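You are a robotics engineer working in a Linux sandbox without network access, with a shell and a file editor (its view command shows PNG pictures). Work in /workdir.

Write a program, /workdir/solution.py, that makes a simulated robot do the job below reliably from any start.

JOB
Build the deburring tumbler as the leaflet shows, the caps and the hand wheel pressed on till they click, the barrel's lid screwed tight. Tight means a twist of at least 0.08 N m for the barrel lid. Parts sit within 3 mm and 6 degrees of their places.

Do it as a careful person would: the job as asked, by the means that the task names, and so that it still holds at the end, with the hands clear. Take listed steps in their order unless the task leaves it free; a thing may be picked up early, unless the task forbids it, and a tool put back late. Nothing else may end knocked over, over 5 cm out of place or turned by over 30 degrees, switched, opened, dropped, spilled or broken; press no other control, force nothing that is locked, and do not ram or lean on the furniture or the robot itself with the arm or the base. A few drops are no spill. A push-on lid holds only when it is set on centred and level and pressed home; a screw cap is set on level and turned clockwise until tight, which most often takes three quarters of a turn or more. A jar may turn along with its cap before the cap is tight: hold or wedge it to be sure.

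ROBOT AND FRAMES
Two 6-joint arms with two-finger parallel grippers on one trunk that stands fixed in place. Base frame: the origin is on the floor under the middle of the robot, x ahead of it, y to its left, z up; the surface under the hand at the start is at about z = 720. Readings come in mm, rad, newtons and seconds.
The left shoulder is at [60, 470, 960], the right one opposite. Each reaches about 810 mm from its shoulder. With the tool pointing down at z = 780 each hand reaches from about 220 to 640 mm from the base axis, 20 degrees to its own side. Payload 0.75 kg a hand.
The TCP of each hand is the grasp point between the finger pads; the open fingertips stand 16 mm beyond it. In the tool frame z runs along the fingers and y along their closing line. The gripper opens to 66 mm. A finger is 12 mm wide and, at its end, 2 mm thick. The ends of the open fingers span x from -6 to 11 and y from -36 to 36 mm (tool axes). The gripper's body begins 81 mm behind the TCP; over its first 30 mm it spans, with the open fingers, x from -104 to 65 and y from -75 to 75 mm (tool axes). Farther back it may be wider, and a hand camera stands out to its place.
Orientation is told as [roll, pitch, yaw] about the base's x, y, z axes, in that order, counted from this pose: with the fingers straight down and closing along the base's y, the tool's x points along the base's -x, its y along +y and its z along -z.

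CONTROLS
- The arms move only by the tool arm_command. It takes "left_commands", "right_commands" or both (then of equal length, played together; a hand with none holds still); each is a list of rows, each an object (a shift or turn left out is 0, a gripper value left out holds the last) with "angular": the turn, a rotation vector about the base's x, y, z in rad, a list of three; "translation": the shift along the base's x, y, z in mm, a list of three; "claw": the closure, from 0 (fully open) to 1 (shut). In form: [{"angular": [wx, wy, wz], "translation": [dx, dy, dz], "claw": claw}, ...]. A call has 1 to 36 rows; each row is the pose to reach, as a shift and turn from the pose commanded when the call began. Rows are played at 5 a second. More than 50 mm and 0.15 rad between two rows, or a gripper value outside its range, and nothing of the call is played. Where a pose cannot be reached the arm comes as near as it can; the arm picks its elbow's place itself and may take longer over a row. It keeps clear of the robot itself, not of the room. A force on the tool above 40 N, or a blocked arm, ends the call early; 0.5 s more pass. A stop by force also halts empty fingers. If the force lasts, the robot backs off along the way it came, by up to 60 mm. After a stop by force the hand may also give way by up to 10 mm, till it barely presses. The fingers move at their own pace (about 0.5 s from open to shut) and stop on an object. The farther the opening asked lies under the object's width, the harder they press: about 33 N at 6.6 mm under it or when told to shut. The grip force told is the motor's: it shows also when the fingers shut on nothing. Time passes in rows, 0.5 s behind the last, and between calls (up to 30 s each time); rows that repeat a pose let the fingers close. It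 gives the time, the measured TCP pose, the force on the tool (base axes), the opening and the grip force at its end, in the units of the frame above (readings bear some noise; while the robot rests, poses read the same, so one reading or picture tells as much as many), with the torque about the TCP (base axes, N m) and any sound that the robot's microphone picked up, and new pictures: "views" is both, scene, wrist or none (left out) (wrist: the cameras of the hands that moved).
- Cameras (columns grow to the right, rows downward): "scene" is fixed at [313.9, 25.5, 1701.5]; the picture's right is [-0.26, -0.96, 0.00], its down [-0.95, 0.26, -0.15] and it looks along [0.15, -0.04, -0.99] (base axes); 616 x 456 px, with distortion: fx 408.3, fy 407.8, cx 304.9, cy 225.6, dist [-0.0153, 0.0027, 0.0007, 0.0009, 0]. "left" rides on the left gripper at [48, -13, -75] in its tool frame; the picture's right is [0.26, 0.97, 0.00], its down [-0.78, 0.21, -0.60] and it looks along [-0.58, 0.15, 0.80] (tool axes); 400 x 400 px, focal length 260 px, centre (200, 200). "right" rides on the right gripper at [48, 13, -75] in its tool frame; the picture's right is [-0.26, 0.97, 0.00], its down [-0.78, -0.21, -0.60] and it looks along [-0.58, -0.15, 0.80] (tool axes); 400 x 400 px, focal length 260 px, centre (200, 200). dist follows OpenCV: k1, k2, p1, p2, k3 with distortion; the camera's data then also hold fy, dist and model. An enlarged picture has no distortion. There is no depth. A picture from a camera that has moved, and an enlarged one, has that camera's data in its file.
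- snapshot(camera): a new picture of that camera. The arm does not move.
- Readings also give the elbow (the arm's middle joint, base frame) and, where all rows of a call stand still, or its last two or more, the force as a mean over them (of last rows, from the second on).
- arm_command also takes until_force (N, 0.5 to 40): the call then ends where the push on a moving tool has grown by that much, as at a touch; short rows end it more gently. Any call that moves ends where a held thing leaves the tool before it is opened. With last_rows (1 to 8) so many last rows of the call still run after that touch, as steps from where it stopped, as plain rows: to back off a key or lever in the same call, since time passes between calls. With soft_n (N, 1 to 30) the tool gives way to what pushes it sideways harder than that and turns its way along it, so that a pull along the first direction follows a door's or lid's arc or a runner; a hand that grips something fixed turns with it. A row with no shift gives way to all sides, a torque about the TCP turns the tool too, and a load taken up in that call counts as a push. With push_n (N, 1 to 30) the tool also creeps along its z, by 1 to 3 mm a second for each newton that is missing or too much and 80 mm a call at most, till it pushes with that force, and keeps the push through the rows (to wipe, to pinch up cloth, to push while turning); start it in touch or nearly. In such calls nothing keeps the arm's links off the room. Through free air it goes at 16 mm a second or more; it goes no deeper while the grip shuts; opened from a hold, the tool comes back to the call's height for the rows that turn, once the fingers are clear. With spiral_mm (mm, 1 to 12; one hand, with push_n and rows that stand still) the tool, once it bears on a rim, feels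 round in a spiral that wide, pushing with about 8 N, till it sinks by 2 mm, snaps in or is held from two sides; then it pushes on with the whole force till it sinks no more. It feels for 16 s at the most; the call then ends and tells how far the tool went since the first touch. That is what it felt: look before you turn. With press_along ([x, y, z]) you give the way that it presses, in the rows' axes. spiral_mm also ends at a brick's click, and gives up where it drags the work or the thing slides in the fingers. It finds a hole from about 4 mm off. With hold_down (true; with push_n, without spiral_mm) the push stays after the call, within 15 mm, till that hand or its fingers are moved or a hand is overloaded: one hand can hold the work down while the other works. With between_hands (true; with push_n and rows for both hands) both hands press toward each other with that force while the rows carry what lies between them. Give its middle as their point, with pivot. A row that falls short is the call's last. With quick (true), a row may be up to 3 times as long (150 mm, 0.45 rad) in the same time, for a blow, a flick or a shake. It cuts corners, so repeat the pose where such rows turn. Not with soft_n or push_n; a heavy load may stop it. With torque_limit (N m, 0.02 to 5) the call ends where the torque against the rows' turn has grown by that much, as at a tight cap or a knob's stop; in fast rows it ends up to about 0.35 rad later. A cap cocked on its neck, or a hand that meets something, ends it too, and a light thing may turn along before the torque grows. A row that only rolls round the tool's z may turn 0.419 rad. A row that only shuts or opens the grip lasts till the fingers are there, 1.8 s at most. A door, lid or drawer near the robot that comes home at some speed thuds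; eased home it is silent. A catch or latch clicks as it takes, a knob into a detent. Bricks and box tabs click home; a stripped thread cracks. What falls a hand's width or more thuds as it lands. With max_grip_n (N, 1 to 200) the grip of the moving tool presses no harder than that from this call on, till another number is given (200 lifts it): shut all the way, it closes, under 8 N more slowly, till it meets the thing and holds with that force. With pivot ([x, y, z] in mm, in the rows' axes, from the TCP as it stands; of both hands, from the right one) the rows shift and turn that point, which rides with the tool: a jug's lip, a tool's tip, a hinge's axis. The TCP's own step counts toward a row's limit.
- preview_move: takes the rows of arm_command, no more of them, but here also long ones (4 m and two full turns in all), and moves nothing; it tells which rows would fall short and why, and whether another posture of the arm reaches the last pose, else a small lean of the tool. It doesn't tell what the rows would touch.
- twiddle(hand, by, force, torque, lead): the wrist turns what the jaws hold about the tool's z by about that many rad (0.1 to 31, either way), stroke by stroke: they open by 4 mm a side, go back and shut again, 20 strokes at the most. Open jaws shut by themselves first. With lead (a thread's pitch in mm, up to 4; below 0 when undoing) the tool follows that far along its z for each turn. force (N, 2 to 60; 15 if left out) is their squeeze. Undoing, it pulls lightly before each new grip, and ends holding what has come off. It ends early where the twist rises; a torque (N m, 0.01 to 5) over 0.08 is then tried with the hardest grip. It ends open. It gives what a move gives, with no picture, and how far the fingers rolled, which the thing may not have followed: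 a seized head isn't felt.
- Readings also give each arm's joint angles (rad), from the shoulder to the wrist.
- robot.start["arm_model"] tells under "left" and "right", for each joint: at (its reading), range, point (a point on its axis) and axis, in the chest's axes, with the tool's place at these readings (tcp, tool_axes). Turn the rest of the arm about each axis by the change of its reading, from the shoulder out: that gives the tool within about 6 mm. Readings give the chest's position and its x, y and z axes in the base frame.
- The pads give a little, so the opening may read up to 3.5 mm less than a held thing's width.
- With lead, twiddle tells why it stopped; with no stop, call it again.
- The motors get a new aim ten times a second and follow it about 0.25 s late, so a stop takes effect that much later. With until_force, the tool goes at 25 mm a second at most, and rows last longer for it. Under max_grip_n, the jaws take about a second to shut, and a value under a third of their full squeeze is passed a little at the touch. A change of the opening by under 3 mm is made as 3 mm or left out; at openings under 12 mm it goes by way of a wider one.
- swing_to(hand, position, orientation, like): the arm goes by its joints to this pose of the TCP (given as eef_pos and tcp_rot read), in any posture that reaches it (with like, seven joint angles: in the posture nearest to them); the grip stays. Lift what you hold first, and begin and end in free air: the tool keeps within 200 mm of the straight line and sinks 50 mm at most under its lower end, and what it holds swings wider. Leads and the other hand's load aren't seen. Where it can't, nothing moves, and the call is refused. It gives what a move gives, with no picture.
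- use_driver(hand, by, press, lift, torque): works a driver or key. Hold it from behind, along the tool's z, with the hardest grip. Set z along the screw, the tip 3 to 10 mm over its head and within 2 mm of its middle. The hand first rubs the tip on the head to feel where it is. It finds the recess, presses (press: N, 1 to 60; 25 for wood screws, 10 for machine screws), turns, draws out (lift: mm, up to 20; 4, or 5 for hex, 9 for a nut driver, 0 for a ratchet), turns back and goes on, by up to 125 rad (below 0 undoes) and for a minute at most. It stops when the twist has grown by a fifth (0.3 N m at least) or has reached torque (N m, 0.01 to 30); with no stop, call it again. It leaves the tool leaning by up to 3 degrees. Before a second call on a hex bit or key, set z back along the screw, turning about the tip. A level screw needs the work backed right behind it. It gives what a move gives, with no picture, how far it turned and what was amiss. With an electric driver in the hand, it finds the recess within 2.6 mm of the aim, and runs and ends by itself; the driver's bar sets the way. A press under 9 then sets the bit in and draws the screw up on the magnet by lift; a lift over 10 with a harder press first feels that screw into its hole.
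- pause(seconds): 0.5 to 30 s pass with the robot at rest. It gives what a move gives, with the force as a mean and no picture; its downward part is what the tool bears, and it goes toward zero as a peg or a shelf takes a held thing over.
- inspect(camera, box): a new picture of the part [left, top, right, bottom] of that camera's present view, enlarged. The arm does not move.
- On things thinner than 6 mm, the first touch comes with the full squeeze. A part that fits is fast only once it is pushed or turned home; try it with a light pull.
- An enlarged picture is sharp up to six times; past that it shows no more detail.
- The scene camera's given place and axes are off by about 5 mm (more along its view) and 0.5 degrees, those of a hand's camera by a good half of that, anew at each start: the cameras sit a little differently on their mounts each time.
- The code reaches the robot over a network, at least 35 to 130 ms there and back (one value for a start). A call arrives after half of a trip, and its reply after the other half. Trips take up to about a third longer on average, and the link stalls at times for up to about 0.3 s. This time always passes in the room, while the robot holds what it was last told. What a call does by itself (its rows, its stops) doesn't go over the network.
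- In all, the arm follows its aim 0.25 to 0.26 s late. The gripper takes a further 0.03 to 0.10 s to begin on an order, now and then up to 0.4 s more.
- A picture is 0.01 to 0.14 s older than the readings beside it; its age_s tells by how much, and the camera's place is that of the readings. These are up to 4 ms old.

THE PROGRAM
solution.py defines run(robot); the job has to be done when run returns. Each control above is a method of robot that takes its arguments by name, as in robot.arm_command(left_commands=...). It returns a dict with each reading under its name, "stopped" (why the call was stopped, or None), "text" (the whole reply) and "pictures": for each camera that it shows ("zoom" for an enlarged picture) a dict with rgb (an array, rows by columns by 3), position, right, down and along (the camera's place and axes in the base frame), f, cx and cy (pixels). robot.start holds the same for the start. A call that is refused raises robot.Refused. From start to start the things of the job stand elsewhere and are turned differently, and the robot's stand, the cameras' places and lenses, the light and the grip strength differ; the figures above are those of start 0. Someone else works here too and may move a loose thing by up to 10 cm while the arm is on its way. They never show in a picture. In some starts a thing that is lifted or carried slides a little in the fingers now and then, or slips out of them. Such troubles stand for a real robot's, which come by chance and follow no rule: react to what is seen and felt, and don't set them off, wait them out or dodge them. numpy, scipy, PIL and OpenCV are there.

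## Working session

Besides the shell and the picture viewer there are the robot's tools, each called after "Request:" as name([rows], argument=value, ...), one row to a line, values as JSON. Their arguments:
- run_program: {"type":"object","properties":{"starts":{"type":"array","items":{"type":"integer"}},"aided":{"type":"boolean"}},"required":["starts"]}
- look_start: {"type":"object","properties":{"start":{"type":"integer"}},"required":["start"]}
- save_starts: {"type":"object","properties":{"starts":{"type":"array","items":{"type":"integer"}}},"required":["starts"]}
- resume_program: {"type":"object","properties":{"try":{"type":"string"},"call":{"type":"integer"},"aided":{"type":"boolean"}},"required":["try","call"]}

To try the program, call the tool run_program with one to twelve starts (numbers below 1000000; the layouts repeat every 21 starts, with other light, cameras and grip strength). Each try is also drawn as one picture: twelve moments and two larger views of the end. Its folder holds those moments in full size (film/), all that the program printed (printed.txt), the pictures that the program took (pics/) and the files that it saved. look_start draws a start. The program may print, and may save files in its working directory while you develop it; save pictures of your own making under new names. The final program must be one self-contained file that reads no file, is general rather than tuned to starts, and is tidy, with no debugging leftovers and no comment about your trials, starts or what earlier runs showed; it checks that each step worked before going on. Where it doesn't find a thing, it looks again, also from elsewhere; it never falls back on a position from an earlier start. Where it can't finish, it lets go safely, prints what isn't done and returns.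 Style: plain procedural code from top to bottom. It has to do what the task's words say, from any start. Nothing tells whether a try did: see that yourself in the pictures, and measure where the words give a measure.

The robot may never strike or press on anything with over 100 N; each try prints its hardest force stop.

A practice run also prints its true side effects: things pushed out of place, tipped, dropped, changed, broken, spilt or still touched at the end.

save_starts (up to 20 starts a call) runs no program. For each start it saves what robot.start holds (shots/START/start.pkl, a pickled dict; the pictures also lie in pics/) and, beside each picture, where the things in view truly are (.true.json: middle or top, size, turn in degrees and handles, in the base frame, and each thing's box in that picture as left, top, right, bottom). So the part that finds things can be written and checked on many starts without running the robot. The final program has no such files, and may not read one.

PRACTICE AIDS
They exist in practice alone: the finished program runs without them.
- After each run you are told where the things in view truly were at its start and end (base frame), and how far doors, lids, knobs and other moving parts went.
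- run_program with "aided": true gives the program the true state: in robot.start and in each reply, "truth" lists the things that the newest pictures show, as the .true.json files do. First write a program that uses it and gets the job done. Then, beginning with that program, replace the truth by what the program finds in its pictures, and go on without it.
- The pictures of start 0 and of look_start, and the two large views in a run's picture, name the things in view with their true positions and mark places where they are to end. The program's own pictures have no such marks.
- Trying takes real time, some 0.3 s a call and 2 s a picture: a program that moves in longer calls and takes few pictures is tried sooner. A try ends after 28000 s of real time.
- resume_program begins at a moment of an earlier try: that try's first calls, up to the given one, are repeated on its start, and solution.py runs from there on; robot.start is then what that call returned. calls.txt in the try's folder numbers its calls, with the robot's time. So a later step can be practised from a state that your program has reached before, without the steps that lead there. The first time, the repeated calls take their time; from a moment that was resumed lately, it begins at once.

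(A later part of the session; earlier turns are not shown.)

```bash
cd /workdir && cat src/i_handling.py
```

```text
# ---------------------------------------------------------------- picking up and putting down

def loose_parts():
    return [name for name in PARTS if name in S.things and S.things[name].shape and name not in S.fitted
            and not carrier(name)]


def hand_view(hand):
    view = snapshot(hand)
    observe(view, hand + " fingers")
    return view


def check_table():
    """Makes sure that the scene camera shows no bare wood where a thing should stand; it tells of each spot once."""
    view = scene_view(apply(place("base"), WORK_AREA))
    built = sum(outline(view, S.things[name].shape, place(name)) for name in S.fitted)
    for name in ["base"] + loose_parts():
        inside = outline(view, S.things[name].shape, place(name))
        scale = view.focal / norm(middle(name) - view.place[:3, 3])
        bare = likeness(view, "wood")[grown(1 - inside, 4 * scale) + built == 0]
        if len(bare) < 60 * scale ** 2 or bare.sum() < min(0.9 * len(bare), 1000 * scale ** 2) \
                or any(norm(spot - middle(name)) < 8 for spot in S.doubted):
            continue
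        share = observe(view, name)
        if share is not None and share < 0.35:
            S.doubted.append(middle(name))
            raise Trouble(f"the {name} is no longer where it was")


def pushes(name, *sizes):
    """Upsets of a part that lies on something: for each size, a shift (mm) and a turn (degrees)."""
    upright = kind(name) in ROUND and abs(place(name)[2, 2]) > 0.7
    return [stirred(name, spread([shift, shift, 0], [0, 0, 0 if upright else angle])) for shift, angle in sizes]


def aim_at(hand, name):
    """Looks at a part before the fingers; it may have been pushed a little."""
    before = middle(name)
    share = observe(hand_view(hand), name, 0.45, pushes(name, (1.5, 2), (6, 7))) or 0
    if share < (0.45 if norm(middle(name) - before) < 7 else 0.7):
        raise Trouble(f"the {name} is not where it was")


def centre_on(hand, name, grip):
    """Centres the open fingers on a part.  Tells whether the camera then shows it between them."""
    for _ in range(2):
        trim(hand, place(name) @ grip.approach)
        view = hand_view(hand)
        if not (seen(view, name, 0.3) or seen(view, name, 0.6, pushes(name, (4, 4)))):
            return False
        if norm(difference(place(name) @ grip.approach, place(hand))[:3]) < 4:
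            return True
    return False


def grasp(name, hand, grip):
    """Shuts the fingers on a part, after a last look at it.  Gives the pose in which the part was."""
    travel(hand, backed(place(name) @ grip.approach, 40), claw=0.0)
    S.mishaps[name] += 1
    aim_at(hand, name)
    check_table()
    set_claw(hand, grip.opening)
    move(hand, backed(place(name) @ grip.approach, 28))
    move(hand, place(name) @ grip.approach, 10)
    if not centre_on(hand, name, grip):
        grip.cost += 0.5
        move(hand, backed(place(hand), 40))
        raise Trouble(f"the {name} is not between the fingers")
    origin = place(name) @ grip.approach @ inverse(grip.tool)
    shut(hand, grip.width)
    hold(hand, name, grip)
    S.mishaps[name] = 0
    return origin


def take(plan):
    say("==== take", plan.name, plan.hand, plan.detour, plan.grip.width, round(plan.effort, 1), inbase(plan.name))
    if plan.hand != S.busy:
        park(S.busy)
        S.busy = plan.hand
    relabel(plan.name, plan.taken)
    plan.origin = grasp(plan.name, plan.hand, plan.grip)
    S.carried[plan.hand] = plan
    move(plan.hand, shifted(place(plan.hand), Z * 30))
    find_held(plan.name, hand_view(plan.hand))


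def hold(hand, name, grip):
    """The part now rides in the hand, centred and squared by the fingers."""
    adopt(name, hand)
    thing, ideal = S.things[name], inverse(grip.tool)
    spot = apply(grip.tool, PAD)
    rotation = turn(Y * turn_vector(thing.local[:3, :3] @ ideal[:3, :3].T)[1]) @ ideal[:3, :3]
    thing.local = pose(apply(thing.local, spot) * [1, 0, 1] - rotation @ spot, rotation)
    about_pads = lever(thing.local, PAD)
    rows = np.zeros((6, len(S.covariance)))
    rows[:, thing.slot] = np.linalg.inv(about_pads) @ np.diag([1, 0, 1, 0, 1, 0]) @ about_pads
    rewrite(name, rows)
    shake(name, spread([0.4, 0.2, 0.4], [0.4, 0.7, 0.4]))


def shaken(name, sigma, slide=np.zeros(6)):
    """The covariance of a held part's move about the pads, by this much in the tool's axes."""
    root = np.linalg.solve(lever(S.things[name].local, PAD), np.c_[np.diag(sigma), slide])
    return root @ root.T


def shake(name, sigma):
    S.covariance[S.things[name].slot, S.things[name].slot] += shaken(name, sigma)


def find_held(name, view):
    """Looks at a held part, which may have slid in the fingers.  Tells whether it found it."""
    hand = carrier(name)
    if S.arms[hand].width < 5:
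        raise Trouble(f"the {name} has slipped out of the fingers")
    down = np.r_[place(hand)[2, :3] * [1, 0, 1], 0, 0, 0]
    found = seen(view, name, 0.5, [shaken(name, spread([shift, 0.1, shift], [0.2, swing, 0.2]), down * slide)
                                   for shift, slide, swing in ((0.4, 1.5, 1.5), (1.5, 3, 4), (2, 8, 15))])
    say("hold", name, found, fmt(difference(S.things[name].local, inverse(S.carried[hand].grip.tool))))
    return found


def check_hold(name, view):
    """Makes sure that a part is still held well enough to be fitted."""
    if not find_held(name, view):
        raise Trouble(f"the {name} is not seen in the fingers as it was taken")
    slid = S.things[name].local @ S.carried[carrier(name)].grip.tool
    across, _, outward = apply(slid, PAD) - PAD
    if outward > 5.5 or abs(across) > 8 or norm(turn_vector(slid[:3, :3])) > (20 if name == "barrel" else 12) * DEG:
        raise Trouble(f"the {name} has slid in the fingers")


def tool_for(name, goal):
    """The pose of the hand that brings its part to the goal."""
    return goal @ inverse(place(name)) @ place(carrier(name))


def let_go(name, parent, opening):
    """Opens the fingers and backs away."""
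    hand = carrier(name)
    relax(hand)
    set_claw(hand, opening)
    adopt(name, parent)
    S.carried.pop(hand, None)
    move(hand, backed(place(hand), 35))


def put_down(name, spot):
    """Sets a held part down at a pose, and looks at it."""
    hand = carrier(name)
    travel(hand, shifted(tool_for(name, spot), Z * 25))
    find_held(name, hand_view(hand))
    goal = tool_for(name, spot)
    move(hand, shifted(goal, Z * 4), 10)
    trim(hand, shifted(goal, Z * 4), 2.0)
    move(hand, shifted(goal, Z * -1), 3)
    press(hand, [shifted(goal, Z * -2)], -2 * Z, place(name)[:3, 3])
    let_go(name, "table", S.carried[hand].grip.opening)
    put(name, "table", pose(np.r_[place(name)[:2, 3], spot[2, 3]], spot[:3, :3]), spread([0.5, 0.5, 0.03], 0.03))
    S.mishaps[name] = 2
    aim_at(hand, name)
    S.mishaps[name] = 0


def put_back(plan):
    """Sets a held part down where it was taken, or else wherever the hand can."""
    name, hand = plan.name, plan.hand
    if S.arms[hand].width < 5:
        raise Trouble("it has slipped out of the fingers")
    move(hand, shifted(place(hand), 18 * (place("base")[:3, :3] @ plan.step.way if plan.step else Z)))
    find_held(name, hand_view(hand))
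    for rest in [None] + RESTS[kind(name)]:
        for spot in [plan.origin] if rest is None else [stage for _, stages in free_spots(name, rest) for stage in stages]:
            effort, side = easiest(hand, name, spot, inverse(S.things[name].local), plan.grip.width + 5)
            if effort < np.inf:
                return put_down(name, spot @ side)
    put_down(name, plan.origin)


def fetch(hand, names, goal):
    """Takes one of the parts with a grip that reaches the goal, moving it nearer or turning it first if need be."""
    plan = choose_way(hand, names, goal)
    for _ in range(5):
        take(plan)
        if not plan.detour:
            return plan
        put_down(plan.name, plan.goal)
        plan = choose_fitting(hand, plan.name, place(plan.name), goal) or choose_way(hand, [plan.name], goal)
    raise Trouble(f"no grip takes the {plan.name} to its place")


def view_from(hand, point, azimuth, spin, distance):
    """Takes a hand to where its camera looks at the point.  Tells whether there is such a pose."""
    for tilt in np.arange(0, 0.8, 0.1):
        tool = gaze(hand, point, aimed(bearing(hand, point) + azimuth, tilt, spin), distance)
        if easy_posture(hand, tool, 580) is not None and min(hand_gaps(tool, 66, obstacles(hand))) > 25:
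            travel(hand, tool, claw=0.0)
            return True
    return False


def mount_camera(view, hand):
    """Places a hand's camera by the fingers in its picture: they are dark within their outline and not beyond it."""
    view.place, shape, fits = place(hand + " camera"), S.things[hand + " fingers"].shape, []
    level = cv2.GaussianBlur(view.image.max(2), (0, 0), 1.2)
    dark = ramp(level / np.percentile(level, 80), 0.7, 0.5).astype(np.float32)
    points, tangents, inward, weight = visible_edges(view, shape, place(hand), [])
    normals = edge_geometry(view, points, tangents, inward, place(hand)[:3, 3])[1]

    def contrast(spots, reach):
        pixels = project(view, spots)
        return (lookup(dark, pixels - reach * normals) - lookup(dark, pixels + reach * normals)) @ weight / weight.sum()

    shifts = np.mgrid[-12:13, -12:13, -15:16].reshape(3, -1).T @ place(hand)[:3, :3].T
    scores = contrast(points + shifts[:, None], 3)
    for _ in range(10):
        shift = shifts[scores.argmax()]
        scores[np.linalg.norm(shifts - shift, axis=1) < 2.2] = -1
        frame = shifted(place(hand), shift)
        errors = lever(frame, frame[:3, 3]) * spread(1.2, 0.3)
        change, _, share, _ = match(view, shape, frame, errors @ errors.T)
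        frame = nudged(frame, change)
        fits.append((share + contrast(apply(frame @ inverse(place(hand)), points[None]), 2)[0], frame))
    settle(hand + " camera", hand, inverse(max(fits, key=lambda fit: fit[0])[1]) @ view.place, spread(1.5, 0.3))


def calibrate(hand):
    """Learns the arm's and its camera's errors from several views of the base.

    The first fit is a long step, so it only serves as the start of a second one.
    """
    good = 0
    for azimuth, spin, distance in ((0, 0, 270), (0.5, 0, 215), (-0.5, 0, 215), (0, 0.3, 200)):
        if view_from(hand, apply(place("base"), [0, 0, 20]), azimuth, spin, distance):
            view = snapshot(hand)
            if not good:
                mount_camera(view, hand)
                balance_colours(view)
                covariance = S.covariance.copy()
                observe(view, "base")
                S.covariance = covariance
            observe(view, hand + " fingers")
            good += seen(view, "base")
            if good and "leaflet" not in S.things:
                find_leaflet(view, 120)
    if good < 2:
        raise Trouble(f"the {hand} camera does not see the base where it was")
    S.calibrated.add(hand)
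```

```bash
cd /workdir && cat src/h_planning.py
```

```text
# ---------------------------------------------------------------- choosing a grip

PAD = np.array([3.9, 0.0, 10.0])
LYING = pose(rotation=np.c_[Z, -Y, X])
SLANT = 20 * DEG
AXIS = 77.8
BARREL = pose([43.3, 0, AXIS], turn(-Y * np.pi / 2))
LID_HOME = 86.0


def kind(name):
    return name.split()[0]


def grips(height, azimuth, tilts, width, frame=np.eye(4), cost=0.0, short=0.0, skews=(0,)):
    """Ways to hold a part, the best first: the tool's pose in the part's frame.

    The pads are at the given height, short of the part's axis by so much.  With a skew the hand comes in askew,
    and the part turns to face the fingers as they close.
    """
    result = []
    for skew in skews:
        for tilt in tilts:
            rotation = aimed(azimuth * DEG, tilt * DEG)
            tool = pose(Z * height - turn(Z * azimuth * DEG) @ X * short - rotation @ PAD, rotation)
            result.append(SimpleNamespace(
                tool=inverse(frame) @ tool, approach=inverse(frame) @ pose(rotation=turn(Z * skew * DEG)) @ tool,
                width=width, opening=min(66, width + 14 + abs(skew) / 3),
                cost=cost + abs(tilt - tilts[0]) / 60 + abs(skew) / 8))
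    return result


ROLLERS = ("drive", "idle")
ROUND = ("wheel", "barrel", "lid")
ROLLER_GRIPS = grips(0, 180, (15, 10, 5, 25, 35, 40, 45), 18, LYING) + grips(0, 0, (0, 10, -10), 18, LYING, 1) \
    + grips(0, 180, (25, 15, 35), 18, LYING, 1.5, short=18)
FITTING_GRIPS = {
    "pan": grips(18.5, 180, (10, 0, 20), 57),
    "block": grips(33, 180, (25, 20, 30), 24),
    "drive": ROLLER_GRIPS,
    "idle": ROLLER_GRIPS,
    "cap": grips(9.5, 180, (20, 15, 10, 25), 30),
    "wheel": grips(13, 180, (-25, -20, -30, -15, -35), 40),
    "barrel": grips(66, 180, (78, 74, 82, 86), 56),
    "lid": grips(9, 180, (70, 66, 74), 33, short=0.5)}
MOVING_GRIPS = {
    "pan": grips(18.5, 180, (10, 0, 20, 30, 40), 57),
    "block": grips(36, 180, (20, 10, 0, 30, 40, 50), 24) + grips(27, 90, (20, 10, 0, 30, 40, 50), 16)
    + grips(40, 180, (50, 58), 24, cost=1.5, short=3, skews=(0, 12, -12, 24, -24))
    + grips(29, 90, (48, 55), 16, cost=1.5, short=5, skews=(0, 12, -12, 24, -24)),
    "cap": grips(9.5, 180, (10, 0, 20, 30, 40), 30) + grips(9.5, 90, (10, 0, 20, 30, 40), 22),
    "wheel": grips(13, 180, (10, 0, 20, 30, 40), 40),
    "barrel": grips(58, 180, (60, 55, 65), 56) + grips(70, 180, (40, 30, 20, 50, 60, 65), 56, cost=0.7)
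    + grips(76, 180, (65, 60, 70), 56, cost=2.2, short=4) + grips(78, 180, (65, 70), 56, cost=3.7, short=10),
    "lid": grips(9, 180, (10, 0, 20, 30, 40), 33)}


# The ways a part can lie, the one in which it is taken for fitting first.
UPRIGHT, ON_SIDE, ON_EDGE, OVERTURNED = np.eye(3), LYING[:3, :3], turn(Z * np.pi / 2) @ turn(X * np.pi / 2), turn(Y * np.pi)
RESTS = {"block": [UPRIGHT, ON_SIDE, ON_EDGE, OVERTURNED], "cap": [UPRIGHT, ON_SIDE, ON_EDGE, OVERTURNED],
         "wheel": [UPRIGHT, ON_SIDE, OVERTURNED], "lid": [UPRIGHT, ON_SIDE], "barrel": [UPRIGHT, ON_SIDE],
         "pan": [UPRIGHT], "drive": [ON_SIDE], "idle": [ON_SIDE]}
# The lines along which a part can be gripped from all round: height on its axis, azimuth of the hand, width.
SPANS = {"pan": [(10, 180, 57)], "block": [(23, 180, 24), (21, 90, 16)], "cap": [(6.5, 180, 30), (9, 90, 22)],
         "wheel": [(12, 180, 40)], "lid": [(7, 180, 33)], "drive": [(0, 180, 18)], "idle": [(0, 180, 18)],
         "barrel": [(48, 180, 56), (70, 180, 56), (22, 180, 56)]}


def resting(part, rotation):
    """The pose of a part that lies with these axes on the level z = 0, around the origin."""
    shape = SHAPES[part]
    centre = rotation @ shape.middle
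    return pose([-centre[0], -centre[1], -(np.vstack(shape.bodies) @ rotation[2]).min()], rotation)


def turning_grips(name):
    """Ways to hold a part that has fallen, or is to be turned over."""
    result, shape = [], S.things[name].shape
    for height, azimuth, width in SPANS[kind(name)]:
        for tilt in range(-180, 180, 15):
            for short in (0, 2.5, 5):
                grip = grips(height, azimuth, (tilt,), width, cost=short / 4)[0]
                grip.tool = grip.approach = backed(grip.tool, short)
                if gap_to(apply(inverse(grip.tool), cloud(shape)), [(HAND, np.eye(4), HAND.middle)]) > 5:
                    result.append(grip)
    return result


def symmetries(hand, name, frame, rolls):
    """Turns about its axis that leave a part as it is, each with its cost.

    A round part is taken facing the arm if it stands, and from above or with one of the rolls if it lies.
    """
    if kind(name) in ROUND and abs(frame[2, 2]) > 0.7:
        facing = (bearing(hand, frame[:3, 3]) - heading(-frame[:3, 0])) * np.sign(frame[2, 2])
        options = [(turn(Z * (facing + step * 15 * DEG)), 0) for step in range(-6, 7)]
    elif kind(name) in ROUND + ROLLERS:
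        options = [(turn(Z * (roll + half) * DEG) @ turn(X * flip), abs(roll) / 15)
                   for roll in rolls for half in (0, 180) for flip in ((0, np.pi) if name == "idle" else (0,))]
    else:
        options = [(np.eye(3), 0), (turn(Z * np.pi), 0)]
    return [(pose(rotation=rotation), cost) for rotation, cost in options]


def backed(tool, distance):
    return shifted(tool, -tool[:3, 2] * distance)


def strain(hand, tool):
    """How awkward it is for the arm to come to a pose and to lift from it; infinite if it cannot."""
    if tool[2, 2] > 0:
        return np.inf
    joints, postures = np.zeros(6), []
    for at in (backed(tool, 40), tool, shifted(tool, Z * 40)):
        joints = easy_posture(hand, at, near=joints)
        if joints is None:
            return np.inf
        postures.append(joints)
    span = norm(apply(tool, S.arms[hand].wrist) - S.arms[hand].shoulder)
    stretch = max(0, span - 560) / 30 + max(0, postures[1][1] - 1.1) * 15
    return 0.4 * abs(postures[1][3]) + np.ptp(postures, axis=0)[3] + 0.25 * abs(joints[5]) + stretch


def surroundings(name):
    """All obstacles but a part and the hands."""
    return obstacles("", [name] + [hand + part for hand in HANDS for part in ("", " fingers")])


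def crowding(name, tool, opening):
    """How near the hand comes to other things at a grip and on the way in; infinite if too near."""
    if over_table(apply(tool, np.vstack(finger_shape(round(opening)).bodies))) < 0.3:
        return np.inf
    things = surroundings(name)
    fingers, body = np.min([hand_gaps(backed(tool, back), opening, things) for back in (0, 20, 40)], axis=0)
    return np.inf if fingers < 1 or body < 5 else 4 / fingers + 10 / body


def easiest(hand, name, frame, tool, opening, rolls=(0,)):
    """The effort of a grip on a part in the given pose, and which of the part's like sides to take."""
    options = [(strain(hand, frame @ change @ tool) + cost, change) for change, cost in symmetries(hand, name, frame, rolls)]
    best = np.inf, None
    for effort, change in sorted(options, key=lambda option: option[0]):
        if effort < best[0]:
            effort += crowding(name, frame @ change @ tool, opening)
            best = min(best, (effort, change), key=lambda option: option[0])
    return best


def takings(hands, name, start, choices):
    """The ways to take a part in a pose, the easiest first: effort, hand, grip and side."""
    result, rolls = [], (0, 10, -10, 20, -20) + ((30, -30, 40, -40) if name == "barrel" else ())
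    for hand in hands:
        for grip in choices:
            effort, side = easiest(hand, name, start, grip.approach, grip.opening, rolls)
            if effort < np.inf:
                result.append((effort + grip.cost, hand, grip, side))
    return sorted(result, key=lambda option: option[0])


def choose(name, options, goal):
    """The best of these takings whose grip also brings the part to the goal, or None."""
    best = None
    for effort, hand, grip, taken in options:
        if effort < (best.effort if best else np.inf):
            more, side = easiest(hand, name, goal, grip.tool, grip.width + 5)
            if effort + more < (best.effort if best else np.inf):
                best = SimpleNamespace(name=name, effort=effort + more, hand=hand, grip=grip, taken=taken,
                                       goal=goal @ side, detour=False, step=None)
    return best


def choose_fitting(hand, name, start, goal):
    return choose(name, takings([hand], name, start, FITTING_GRIPS[kind(name)]), goal)


def free_spots(name, rest):
    """Spots along the table's near edge, the roomiest first, each with the poses in which the part has room there."""
    things, points = surroundings(name), cloud(S.things[name].shape)
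    yaws = (0,) if kind(name) in ROUND and rest is not ON_SIDE else (0, 25, -25, 50, -50)
    yaws += (180, 205, 155) if rest is not UPRIGHT and len(yaws) > 1 else ()
    abreast, spots = apply(inverse(place("edge")), place("base")[:3, 3])[0], []
    for x in range(-90, 211, 30):
        for y in (80, 60) if x < 120 else (80, 120, 160, 200):
            spot = place("edge") @ pose([abreast + x, y, 0])
            stages = [spot @ resting(kind(name), turn(Z * yaw * DEG) @ rest) for yaw in yaws]
            room = gap_to(apply(stages[0], points), things)
            if room > 12:
                stages = [stage for stage in stages if gap_to(apply(stage, points), things, 9) > 8]
                spots.append((abs(x) / 30 - room, spot, stages))
    return [spot[1:] for spot in sorted(spots, key=lambda spot: spot[0])]


def choose_detour(hand, name, goal):
    """The best way to put a part where the hand can take it on to its goal, or else a quarter turn nearer to that."""
    part, now = kind(name), inverse(place("table")) @ place(name)
    standing = part in MOVING_GRIPS and now[2, 2] > 0.995 and abs(now[2, 3]) < 2
    choices = MOVING_GRIPS[part] if standing else turning_grips(name)
    options = takings(HANDS, name, place(name), choices)
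    for rank, rest in enumerate(RESTS[part][:1 if standing else None] if options else ()):
        plans = []
        for spot, stages in free_spots(name, rest):
            for stage in stages:
                plan = choose(name, options, stage)
                if plan and rank:
                    nearer = spot @ resting(part, ON_SIDE if rest is OVERTURNED else UPRIGHT)
                    onward = choose(name, takings(["right"], name, stage, choices), nearer)
                else:
                    onward = plan and choose_fitting(hand, name, stage, goal)
                if onward:
                    plan.effort, plan.detour = plan.effort + onward.effort + 0.5 + 5 * rank, True
                    plans.append(plan)
            if len(plans) >= 8:
                break
        if plans:
            return min(plans, key=lambda plan: plan.effort)
    return None


def choose_way(hand, names, goal):
    """A way to bring one of these parts to the goal, straight or by a detour.

    Those farthest back go first, before the growing tumbler stands in the way.
    """
    plans = []
    for name in sorted(names, key=lambda name: -apply(inverse(place("edge")), middle(name))[1]):
        plans += filter(None, [choose_fitting(hand, name, place(name), goal)])
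        if all(plan.effort > 4 and kind(name) not in ROLLERS for plan in plans):
            plans += filter(None, [choose_detour(hand, name, goal)])
        if any(plan.effort < 7 for plan in plans):
            break
    if not plans:
        raise Trouble(f"no grip takes the {kind(names[0])} to its place")
    return min(plans, key=lambda plan: plan.effort)
```

```bash
cd /workdir && cat src/l_job.py && cat tools/res.sh
```

```text
# ---------------------------------------------------------------- the job

def job_step(part, goal, fit, opening, way=Z, hand="right", coming=None):
    """A step of the leaflet: the part's place on the base, how it is fitted, and the pose in which it comes."""
    return SimpleNamespace(part=part, goal=goal, fit=fit, opening=opening, way=way, hand=hand, coming=coming)


LID = pose(BARREL[:3, 3] - LID_HOME * X, turn(X * 45 * DEG) @ BARREL[:3, :3])
STEPS = [
    job_step("pan", pose([0, 0, 10]), sink_pan, 66),
    *[job_step("block", pose([x, y, 10]), sink_block, 30) for x, y in SOCKETS[::-1]],
    job_step("drive", shifted(LYING, [0, -21, 47.4]), lay_roller, 26),
    job_step("idle", shifted(LYING, [0, 21, 47.4]), lay_roller, 26),
    *[job_step("cap", pose([x, y, 47]), click_cap, 36) for x, y in SOCKETS],
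    job_step("wheel", pose([91, -21, 47.3], turn(X * np.pi) @ LYING[:3, :3]), push_wheel, 54, X),
    job_step("barrel", BARREL, lay_barrel, 66, coming=swivelled(BARREL, [0, 0, 66], SLANT)),
    job_step("lid", LID, screw_lid, 48, -X, "left", shifted(LID, [-10, 0, 4]))]


def steps_left():
    return [todo for todo in STEPS if not any(todo is done for done in S.fitted.values())]


def misfit(name, goal):
    """How far a part is from its place, as a share of what is allowed."""
    now = inverse(place("base")) @ place(name)
    angle = angle_between(now[:3, 2], goal[:3, 2])
    if name == "idle":
        angle = min(angle, np.pi - angle)
    elif kind(name) not in ROUND + ROLLERS:
        angle = max(angle, abs(wrap(heading(now[:3, 0]) - heading(goal[:3, 0]), np.pi)))
    centre = S.things[name].shape.middle
    return max(norm(apply(now, centre) - apply(goal, centre)) / 3, angle / (6 * DEG))


def in_place(view, name):
    """Whether a picture shows a fitted part at its place; None if it cannot tell.

    A part that is fast on another may lean with that, and is still fitted.
    """
    allowed = 4 if kind(name) in ("cap", "wheel") or "lid" in S.fitted else 1.45
    share = observe(view, name, 0.4, [stirred(name, spread(size, 1.5 * size)) for size in (1, 3)])
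    say("in place", name, share, round(misfit(name, S.fitted[name].goal), 2), inbase(name))
    return None if share is None or 0.25 < share < 0.4 else share >= 0.4 and misfit(name, S.fitted[name].goal) < allowed


def fix_in_place(name):
    """A part that is seated is where its seat holds it."""
    if kind(name) not in ("barrel", "lid"):
        settle(name, "base", S.fitted[name].goal, spread([0.4, 0.4, 0.5], 0.5))


def fit_held(todo, name, goal):
    """Fits a held part.  After a miss it is lifted and looked at anew."""
    for misses in range(3):
        S.misses = misses
        if todo.fit(name, goal):
            return
        say("FIT FAILED", name)
        if todo.hand not in S.carried:
            raise Trouble(f"the {name} is not fast")
        relax(todo.hand)
        if clicked():
            return
        move(todo.hand, shifted(place(todo.hand), place("base")[:3, :3] @ todo.way * 15))
        shake(name, spread([0.7, 0.1, 0.7], [0.2, 5, 0.2]))
    raise Trouble(f"the {name} does not go into its place")


def do_step(todo):
    names = [name for name in loose_parts() if kind(name) == todo.part]
    if not names:
        raise Trouble(f"no {todo.part} is to be seen")
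    if todo.part == "lid" and misfit("lid", todo.goal) < 3:
        if not screw_lid_on("lid", todo.goal):
            raise Trouble("the lid is not tight")
        S.fitted["lid"] = todo
        return
    fallen = [name for name in names if S.mishaps[name] > 1]
    plan = fetch(todo.hand, fallen or names, place("base") @ (todo.goal if todo.coming is None else todo.coming))
    name, plan.step, S.sounds = plan.name, todo, ""
    fit_held(todo, name, inverse(place("base")) @ plan.goal if todo.coming is None else todo.goal)
    S.fitted[name] = todo
    if carrier(name):
        let_go(name, "base", todo.opening)
        view = hand_view(todo.hand)
        observe(view, "base")
        if not in_place(view, name) and not clicked():
            raise Trouble(f"the {name} is not seen at its place")
        fix_in_place(name)
    say("done", name, true(name))


def free_hand(hand):
    """Puts back what a hand carries, lets go of anything else, and parks the hand."""
    arm, plan = S.arms[hand], S.carried.get(hand)
    relax(hand)
    if plan and plan.step and clicked():
        S.fitted[plan.name] = plan.step
    elif plan:
        try:
            put_back(plan)
        except (Trouble, S.robot.Refused) as trouble:
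            print(f"The {plan.name} was not put back:", trouble)
            say("TROUBLE in put_back", trouble)
            S.mishaps[plan.name] = 2
    S.carried.pop(hand, None)
    if arm.width < 60:
        set_claw(hand, arm.width + 10)
    for name in load_of(hand):
        adopt(name, "base")
    if min(hand_gaps(place(hand), arm.width, obstacles(hand))) < 10:
        move(hand, backed(place(hand), 35))
    park(hand)


def check_base():
    if "base" in S.things:
        stir("base", spread([0.7, 0.7, 0], [0, 0, 0.4]))
    if not ("base" in S.things and seen(base_view(), "base", 0.35)):
        seek_base()
    if not S.calibrated:
        find_surroundings()


def held_down(todo):
    """Whether a part that was fitted later keeps this one in its place."""
    above = {"pan": ROLLERS, "block": ROLLERS, "drive": ("cap",), "idle": ("cap",)}.get(todo.part, ())
    return any(other.part in above and other.goal[1, 3] * todo.goal[1, 3] >= 0 for other in S.fitted.values())


def still_fitted(name, view):
    """Whether a fitted part is at its place; if the scene camera denies that, the right hand's camera decides."""
    fix_in_place(name)
    if held_down(S.fitted[name]) or in_place(view, name) is not False:
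        return True
    for azimuth in (0.5, -0.5):
        fix_in_place(name)
        if view_from("right", middle(name), azimuth, 0, 190):
            closer = hand_view("right")
            observe(closer, "base")
            if in_place(closer, name):
                return True
    return False


def still_there(name):
    """Whether the scene camera shows a loose part where it was thought to be."""
    if name not in S.things or not S.things[name].shape or S.mishaps[name] > 1:
        return False
    view = scene_view(apply(place(name), np.vstack(S.things[name].shape.bodies)))
    if S.things[name].parent != "table":
        return seen(view, name, 0.4, [stirred(name, spread(size, 1.5 * size)) for size in (0.5, 3)])
    return seen(view, name, 0.5, pushes(name, (1.5, 2))) \
        and agreement(view, kind(name), place(name), in_the_way(view, name)) > 0.3


def survey():
    """Finds the base and the loose parts afresh, and checks what has been fitted."""
    check_base()
    view = base_view()
    for name in list(S.fitted)[::-1]:
        if still_fitted(name, view):
            fix_in_place(name)
        else:
            del S.fitted[name]
    park("right")
    last = {name: forget(name) for name in PARTS if name not in S.fitted and not still_there(name)}
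    lost = [name for name in last if S.mishaps[name] < 2]
    lost = lost and find_parts(lost, scene_view(apply(place("base"), WORK_AREA)))
    for hand in HANDS:
        if hand not in S.calibrated:
            calibrate(hand)
            park(hand)
            find_surroundings()
    for name in search_table(lost):
        track_down(name, last[name])
    search_table([name for name in last if S.mishaps[name] > 1 and not track_down(name, last[name])])
    if "drive" in loose_parts():
        orient_drive()
    for name in loose_parts():
        for todo in steps_left()[:1]:
            if kind(name) == todo.part and todo.part not in ("cap", "wheel", "lid") and misfit(name, todo.goal) < 0.8:
                adopt(name, "base")
                S.fitted[name] = todo
    say("survey", [(name, inbase(name)) for name in loose_parts()])


def lean_of_blocks():
    """How far the caps stand beside their places, at the most."""
    view, caps = base_view(), [name for name in S.fitted if kind(name) == "cap"]
    observe(view, "base")
    for name in caps:
        fix_in_place(name)
        in_place(view, name)
    say("lean", [offset(name, S.fitted[name].goal).round(1) for name in caps])
    return max(norm(offset(name, S.fitted[name].goal)[:2]) for name in caps)


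def sits_true():
    """Whether the barrel lies between the flanges on upright blocks.  If not, it is lifted and set down again."""
    upright = lean_of_blocks() < 2
    good = np.all(abs(face_barrel() - 0.7 * Z) < [2.5, 2.2, 2]) and upright
    if not good:
        grip_barrel()
        let_go("barrel", "base", 66)
    park("right")
    return good


def run(robot):
    set_up(robot)
    setbacks, finished = [], False
    while not finished and len(setbacks) < 30 and setbacks.count(len(steps_left())) < 6:
        try:
            for hand in HANDS:
                free_hand(hand)
            survey()
            finished = not steps_left() and sits_true()
            for todo in steps_left():
                do_step(todo)
        except (Trouble, robot.Refused) as trouble:
            print("Trouble:", trouble)
            say("TROUBLE", trouble)
        setbacks.append(len(steps_left()))
    for hand in () if finished else HANDS:
        try:
            free_hand(hand)
        except (Trouble, robot.Refused) as trouble:
            print("Trouble:", trouble)
    undone = ", ".join(todo.part for todo in steps_left()) or "setting the barrel true on the rollers"
    print("The tumbler is built." if finished else f"Not done: {undone}")
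#!/bin/bash
# usage: res.sh cp1 cp2 ... : builds a program that resumes from whichever checkpoint fits
cd /workdir; python3 -c "
import sys,os;print('CPS=',[os.path.abspath(p) for p in sys.argv[1:]])" "$@" > /tmp/cps.py
python3 tools/build.py /tmp/cps.py exp/res.py $X exp/full.py
```

```bash
cd /workdir && ls runs/066_start293 && tail -n 75 runs/066_start293/dev.txt | cut -c1-220
```

```text
calls.txt
cp_00pan_61.pkl
cp_01block_91.pkl
cp_02block_140.pkl
cp_03block_192.pkl
cp_04block_241.pkl
cp_05drive_294.pkl
cp_06idle_322.pkl
cp_07cap_345.pkl
cp_08cap_395.pkl
cp_09cap_439.pkl
cp_10cap_480.pkl
cp_11wheel_516.pkl
cp_12barrel_566.pkl
cp_13lid_610.pkl
cp_13lid_687.pkl
cp_13lid_713.pkl
cp_13lid_752.pkl
cp_13lid_767.pkl
cp_13lid_782.pkl
dev.txt
film
film.png
log.pkl
o0008.jpg
o0012.jpg
o0015.jpg
o0017.jpg
o0023.jpg
o0027.jpg
o0030.jpg
o0034.jpg
o0040.jpg
o0042.jpg
o0044.jpg
o0046.jpg
o0048.jpg
o0052.jpg
o0054.jpg
o0056.jpg
o0058.jpg
o0061.jpg
o0063.jpg
o0072.jpg
o0075.jpg
o0077.jpg
o0079.jpg
o0091.jpg
o0094.jpg
o0100.jpg
o0103.jpg
o0105.jpg
o0112.jpg
o0115.jpg
o0120.jpg
o0123.jpg
o0125.jpg
o0127.jpg
o0140.jpg
o0143.jpg
o0150.jpg
o0153.jpg
o0155.jpg
o0162.jpg
o0165.jpg
o0171.jpg
o0174.jpg
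o0176.jpg
o0178.jpg
o0192.jpg
o0194.jpg
o0199.jpg
o0202.jpg
o0204.jpg
o0211.jpg
o0213.jpg
o0218.jpg
o0221.jpg
o0223.jpg
o0225.jpg
o0241.jpg
o0244.jpg
o0250.jpg
o0253.jpg
o0255.jpg
o0262.jpg
o0265.jpg
o0270.jpg
o0273.jpg
o0275.jpg
o0277.jpg
o0294.jpg
o0296.jpg
o0306.jpg
o0309.jpg
o0311.jpg
o0313.jpg
o0322.jpg
o0324.jpg
o0329.jpg
o0332.jpg
o0334.jpg
o0336.jpg
o0345.jpg
o0347.jpg
o0352.jpg
o0355.jpg
o0357.jpg
o0359.jpg
o0395.jpg
o0397.jpg
o0402.jpg
o0405.jpg
o0407.jpg
o0409.jpg
o0439.jpg
o0441.jpg
o0446.jpg
o0449.jpg
o0451.jpg
o0453.jpg
o0480.jpg
o0482.jpg
o0487.jpg
o0490.jpg
o0492.jpg
o0494.jpg
o0516.jpg
o0518.jpg
o0524.jpg
o0527.jpg
o0529.jpg
o0531.jpg
o0539.jpg
o0541.jpg
o0556.jpg
o0557.jpg
o0566.jpg
o0568.jpg
o0574.jpg
o0577.jpg
o0579.jpg
o0586.jpg
o0588.jpg
o0594.jpg
o0597.jpg
o0599.jpg
o0601.jpg
o0610.jpg
o0612.jpg
o0617.jpg
o0620.jpg
o0622.jpg
o0629.jpg
o0632.jpg
o0637.jpg
o0640.jpg
o0642.jpg
o0644.jpg
o0647.jpg
o0651.jpg
o0656.jpg
o0667.jpg
o0677.jpg
o0685.jpg
o0686.jpg
o0687.jpg
o0689.jpg
o0699.jpg
o0705.jpg
o0711.jpg
o0712.jpg
o0713.jpg
o0715.jpg
o0725.jpg
o0731.jpg
o0737.jpg
o0738.jpg
o0743.jpg
o0746.jpg
o0751.jpg
o0755.jpg
o0756.jpg
o0761.jpg
o0766.jpg
o0770.jpg
o0771.jpg
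o0776.jpg
o0781.jpg
pics
printed.txt
solution.py
[738] in place cap 4 0.8944679644317008 0.1 [72.07 21.29 47.13  0.22 -0.11 -0.14]
[738]   obs scene 2161 cap 3 0.99 [-1.06  0.27 -0.48  3.2   2.15  0.23] sd [0.44 0.43 0.75 0.51 0.51 0.51]
[738] in place cap 3 0.9900055410288273 0.64 [-71.44 -21.94  46.52  -3.77   0.76   0.23]
[738]   obs scene 2161 cap 2 0.99 [ 0.09 -0.21  0.09 -0.05  0.08  0.07] sd [0.43 0.44 0.74 0.51 0.51 0.51]
[738] in place cap 2 0.9903847806421832 0.08 [-71.92  21.21  47.08  -0.02  -0.09   0.08]
[740] track lid 1 0.28 [np.float64(0.39), np.float64(0.35), np.float64(0.32), np.float64(0.31), np.float64(0.21), np.float64(0.37), np.float64(0.22), np.float64(0.31), np.float64(0.26), np.float64(0.3)]
[740] track lid 1 0.4 [np.float64(0.65), np.float64(0.78), np.float64(0.72), np.float64(0.84), np.float64(0.66), np.float64(0.63), np.float64(0.86), np.float64(0.74), np.float64(0.86), np.float64(0.51)]
[743]   obs right 259 base 0.59 [ 0.09 -0.25  0.36  0.   -0.08  0.  ] sd [0.85 1.06 0.94 0.26 0.26 0.29]
[746]   obs left 259 base 0.73 [ 0.15 -0.47  0.68  0.03 -0.16 -0.14] sd [0.87 1.13 1.08 0.27 0.27 0.3 ]
[747] track lid 3 0.81 [np.float64(0.28), np.float64(0.31), np.float64(0.26), np.float64(0.35), np.float64(0.35), np.float64(0.31), np.float64(0.34), np.float64(0.33), np.float64(0.24), np.float64(0.32)]
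[747] track lid 3 0.85 [np.float64(0.46), np.float64(0.48), np.float64(0.49), np.float64(0.49), np.float64(0.44), np.float64(0.45), np.float64(0.44), np.float64(0.45), np.float64(0.48), np.float64(0.21)]
[748] track lid 1 0.41 [np.float64(0.71), np.float64(0.75), np.float64(0.72), np.float64(0.75), np.float64(0.7), np.float64(0.73), np.float64(0.71), np.float64(0.73), np.float64(0.72), np.float64(0.71)]
[748] track lid 1 0.67 [np.float64(0.97), np.float64(1.01), np.float64(0.96), np.float64(1.09), np.float64(0.99), np.float64(0.85), np.float64(0.84), np.float64(1.04), np.float64(1.07), np.float64(0.93)]
[751]   obs left 259 base 0.71 [ 0.27  0.19 -0.17 -0.01  0.01  0.13] sd [0.99 0.81 0.96 0.27 0.27 0.3 ]
[752] track lid 2 0.64 [np.float64(0.61), np.float64(0.49), np.float64(0.51), np.float64(0.48), np.float64(0.48), np.float64(0.53), np.float64(0.47), np.float64(0.46), np.float64(0.54), np.float64(0.39)]
[752] track lid 2 0.72 [np.float64(0.59), np.float64(0.59), np.float64(0.64), np.float64(0.47), np.float64(0.63), np.float64(0.6), np.float64(0.53), np.float64(0.61), np.float64(0.61), np.float64(0.61)]
[752] tracked lid 1.09 [-356.01  -17.69   16.49  -77.99  -63.18  -78.02] TRUE bearing block [-72.1 -21.2  33. ] yaw -135.0 tilt 1 base [491.0, -110.0, 730.0] -135.0
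[752] survey [('lid', '[-356.01  -17.69   16.49  -77.99  -63.18  -78.02]')]
[752] checkpoint 13lid_752
[752] TROUBLE no grip takes the lid to its place
[755]   obs scene 2161 base 0.82 [ 0.01  0.01 -0.04  0.02  0.03  0.  ] sd [0.71 0.71 0.53 0.09 0.09 0.41]
[756]   obs scene 2161 barrel 0.85 [ 0.1  -0.02 -0.36  0.16 -0.16  0.06] sd [0.43 0.38 1.44 1.96 2.   0.31]
[756] in place barrel 0.8505570891222842 0.84 [ 41.36  -0.44  77.94   0.75 -88.41  -0.19]
[756]   obs scene 2161 wheel 0.91 [-1.22  0.4  -0.19 -0.18  0.17 -0.16] sd [0.48 0.49 0.65 0.51 0.51 0.51]
[756] in place wheel 0.9096727027520598 0.43 [ 91.57 -22.11  47.1    0.12  89.75  -0.11]
[756]   obs scene 2161 cap 1 0.94 [-1.08  0.2  -0.65  1.64  3.24 -0.53] sd [0.42 0.44 0.71 0.51 0.51 0.51]
[756] in place cap 1 0.9445505820124149 0.61 [ 72.62 -21.91  46.36  -3.46  -1.11  -0.53]
[756]   obs scene 2161 cap 4 0.85 [ 0.13 -0.24  0.15 -0.13 -0.08 -0.09] sd [0.43 0.43 0.7  0.51 0.51 0.51]
[756] in place cap 4 0.8532220047478415 0.1 [72.08 21.25 47.14  0.15 -0.04 -0.1 ]
[756]   obs scene 2161 cap 3 0.93 [-1.05  0.28 -0.53  3.16  1.98  0.22] sd [0.44 0.43 0.72 0.51 0.51 0.51]
[756] in place cap 3 0.9302067505042152 0.62 [-71.46 -21.94  46.48  -3.63   0.85   0.22]
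[756]   obs scene 2161 cap 2 0.85 [ 0.09 -0.2   0.08 -0.02  0.08  0.04] sd [0.43 0.44 0.71 0.51 0.51 0.51]
[756] in place cap 2 0.8496730453378897 0.08 [-71.92  21.2   47.08  -0.04  -0.07   0.05]
[758] track lid 1 0.4 [np.float64(0.7), np.float64(0.73), np.float64(0.69), np.float64(0.72), np.float64(0.72), np.float64(0.74), np.float64(0.69), np.float64(0.72), np.float64(0.72), np.float64(0.69)]
[758] track lid 1 0.66 [np.float64(1.0), np.float64(0.96), np.float64(1.02), np.float64(0.96), np.float64(0.85), np.float64(0.9), np.float64(1.02), np.float64(0.84), np.float64(0.96), np.float64(0.84)]
[761]   obs left 259 base None [-0. -0.  0.  0. -0. -0.] sd [2.12 1.46 2.31 0.27 0.28 0.3 ]
[762] track lid 2 0.62 [np.float64(0.54), np.float64(0.52), np.float64(0.52), np.float64(0.54), np.float64(0.53), np.float64(0.54), np.float64(0.55), np.float64(0.54), np.float64(0.53), np.float64(0.55)]
[762] track lid 2 0.66 [np.float64(0.59), np.float64(0.63), np.float64(0.7), np.float64(0.68), np.float64(0.7), np.float64(0.66), np.float64(0.64), np.float64(0.68), np.float64(0.66), np.float64(0.71)]
[763] track lid 1 0.3 [np.float64(0.34), np.float64(0.35), np.float64(0.38), np.float64(0.33), np.float64(0.33), np.float64(0.32), np.float64(0.31), np.float64(0.33), np.float64(0.32), np.float64(0.33)]
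[763] track lid 1 0.37 [np.float64(0.69), np.float64(0.69), np.float64(0.58), np.float64(0.57), np.float64(0.64), np.float64(0.49), np.float64(0.46), np.float64(0.58), np.float64(0.52), np.float64(0.66)]
[766]   obs left 259 base None [-0. -0.  0. -0. -0. -0.] sd [1.75 1.29 1.92 0.27 0.28 0.3 ]
[767] track lid 2 0.96 [np.float64(0.87), np.float64(0.93), np.float64(0.93), np.float64(0.88), np.float64(0.91), np.float64(0.89), np.float64(0.91), np.float64(0.9), np.float64(0.89), np.float64(0.91)]
[767] track lid 2 0.98 [np.float64(0.76), np.float64(0.73), np.float64(0.77), np.float64(0.78), np.float64(0.78), np.float64(0.76), np.float64(0.78), np.float64(0.78), np.float64(0.71), np.float64(0.84)]
[767] tracked lid 1.02 [-352.86   -5.02   16.49   60.08  -74.72   60.04] TRUE bearing block [-72.1 -21.2  33. ] yaw -135.0 tilt 1 base [491.0, -110.0, 730.0] -135.0
[767] survey [('lid', '[-352.86   -5.02   16.49   60.08  -74.72   60.04]')]
[767] checkpoint 13lid_767
[767] TROUBLE no grip takes the lid to its place
[770]   obs scene 2161 base 0.82 [ 0.   -0.   -0.01  0.01  0.02  0.02] sd [0.71 0.71 0.49 0.09 0.09 0.41]
[771]   obs scene 2161 barrel 0.83 [ 0.1   0.04 -0.26  0.18 -0.18  0.04] sd [0.42 0.38 1.45 2.22 2.27 0.31]
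[771] in place barrel 0.8317878603770383 0.86 [ 41.26  -0.41  77.68   0.79 -88.15  -0.15]
[771]   obs scene 2161 wheel 0.9 [-1.2   0.44 -0.18 -0.08  0.08 -0.03] sd [0.48 0.49 0.62 0.51 0.51 0.51]
[771] in place wheel 0.9031287831127031 0.42 [ 91.53 -22.13  47.11   0.02  89.88  -0.01]
[771]   obs scene 2161 cap 1 0.96 [-1.11  0.23 -0.64  1.58  3.33 -0.58] sd [0.42 0.44 0.69 0.51 0.51 0.51]
[771] in place cap 1 0.9588965429591831 0.61 [ 72.62 -21.95  46.37  -3.48  -1.22  -0.58]
[771]   obs scene 2161 cap 4 0.87 [ 0.11 -0.23  0.13 -0.1  -0.11 -0.11] sd [0.43 0.43 0.68 0.51 0.51 0.51]
[771] in place cap 4 0.874958123415251 0.09 [72.09 21.24 47.12  0.15  0.   -0.11]
[771]   obs scene 2161 cap 3 0.93 [-1.05  0.29 -0.63  3.18  2.06  0.17] sd [0.44 0.43 0.69 0.51 0.51 0.51]
[771] in place cap 3 0.9297024612931297 0.63 [-71.47 -21.95  46.38  -3.7    0.81   0.17]
[771]   obs scene 2161 cap 2 0.85 [ 0.1  -0.2   0.08 -0.07  0.    0.05] sd [0.42 0.44 0.69 0.51 0.51 0.51]
[771] in place cap 2 0.8503060263274944 0.08 [-71.93  21.21  47.08   0.05  -0.05   0.05]
[773] track lid 1 0.41 [np.float64(0.77), np.float64(0.77), np.float64(0.76), np.float64(0.76), np.float64(0.76), np.float64(0.77), np.float64(0.77), np.float64(0.77), np.float64(0.76), np.float64(0.78)]
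[773] track lid 1 0.68 [np.float64(0.96), np.float64(1.0), np.float64(0.94), np.float64(0.86), np.float64(0.95), np.float64(0.97), np.float64(1.01), np.float64(0.94), np.float64(0.8), np.float64(0.87)]
[776]   obs left 259 base None [-0.  0.  0. -0.  0. -0.] sd [2.13 1.47 2.32 0.27 0.28 0.3 ]
[777] track lid 2 0.63 [np.float64(0.5), np.float64(0.51), np.float64(0.51), np.float64(0.5), np.float64(0.51), np.float64(0.51), np.float64(0.49), np.float64(0.51), np.float64(0.5), np.float64(0.51)]
[777] track lid 2 0.68 [np.float64(0.56), np.float64(0.67), np.float64(0.66), np.float64(0.66), np.float64(0.65), np.float64(0.56), np.float64(0.71), np.float64(0.69), np.float64(0.73), np.float64(0.67)]
[778] track lid 1 0.3 [np.float64(0.33), np.float64(0.35), np.float64(0.34), np.float64(0.34), np.float64(0.31), np.float64(0.31), np.float64(0.33), np.float64(0.33), np.float64(0.34), np.float64(0.34)]
[778] track lid 1 0.36 [np.float64(0.53), np.float64(0.65), np.float64(0.54), np.float64(0.55), np.float64(0.55), np.float64(0.64), np.float64(0.64), np.float64(0.63), np.float64(0.61), np.float64(0.61)]
[781]   obs left 259 base None [-0. -0.  0. -0. -0. -0.] sd [1.76 1.28 1.93 0.27 0.28 0.3 ]
[782] track lid 2 0.97 [np.float64(0.73), np.float64(0.75), np.float64(0.74), np.float64(0.74), np.float64(0.74), np.float64(0.76), np.float64(0.83), np.float64(0.82), np.float64(0.87), np.float64(0.74)]
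[782] track lid 2 0.96 [np.float64(0.84), np.float64(0.83), np.float64(0.83), np.float64(0.83), np.float64(0.84), np.float64(0.84), np.float64(0.73), np.float64(0.84), np.float64(0.85), np.float64(0.78)]
[782] tracked lid 1.01 [-352.87   -4.7    16.5    60.34  -74.58   60.31] TRUE bearing block [-72.1 -21.2  33. ] yaw -135.0 tilt 1 base [491.0, -110.0, 730.0] -135.0
[782] survey [('lid', '[-352.87   -4.7    16.5    60.34  -74.58   60.31]')]
[782] checkpoint 13lid_782
[782] TROUBLE no grip takes the lid to its place
[784] END 109.88245543
```

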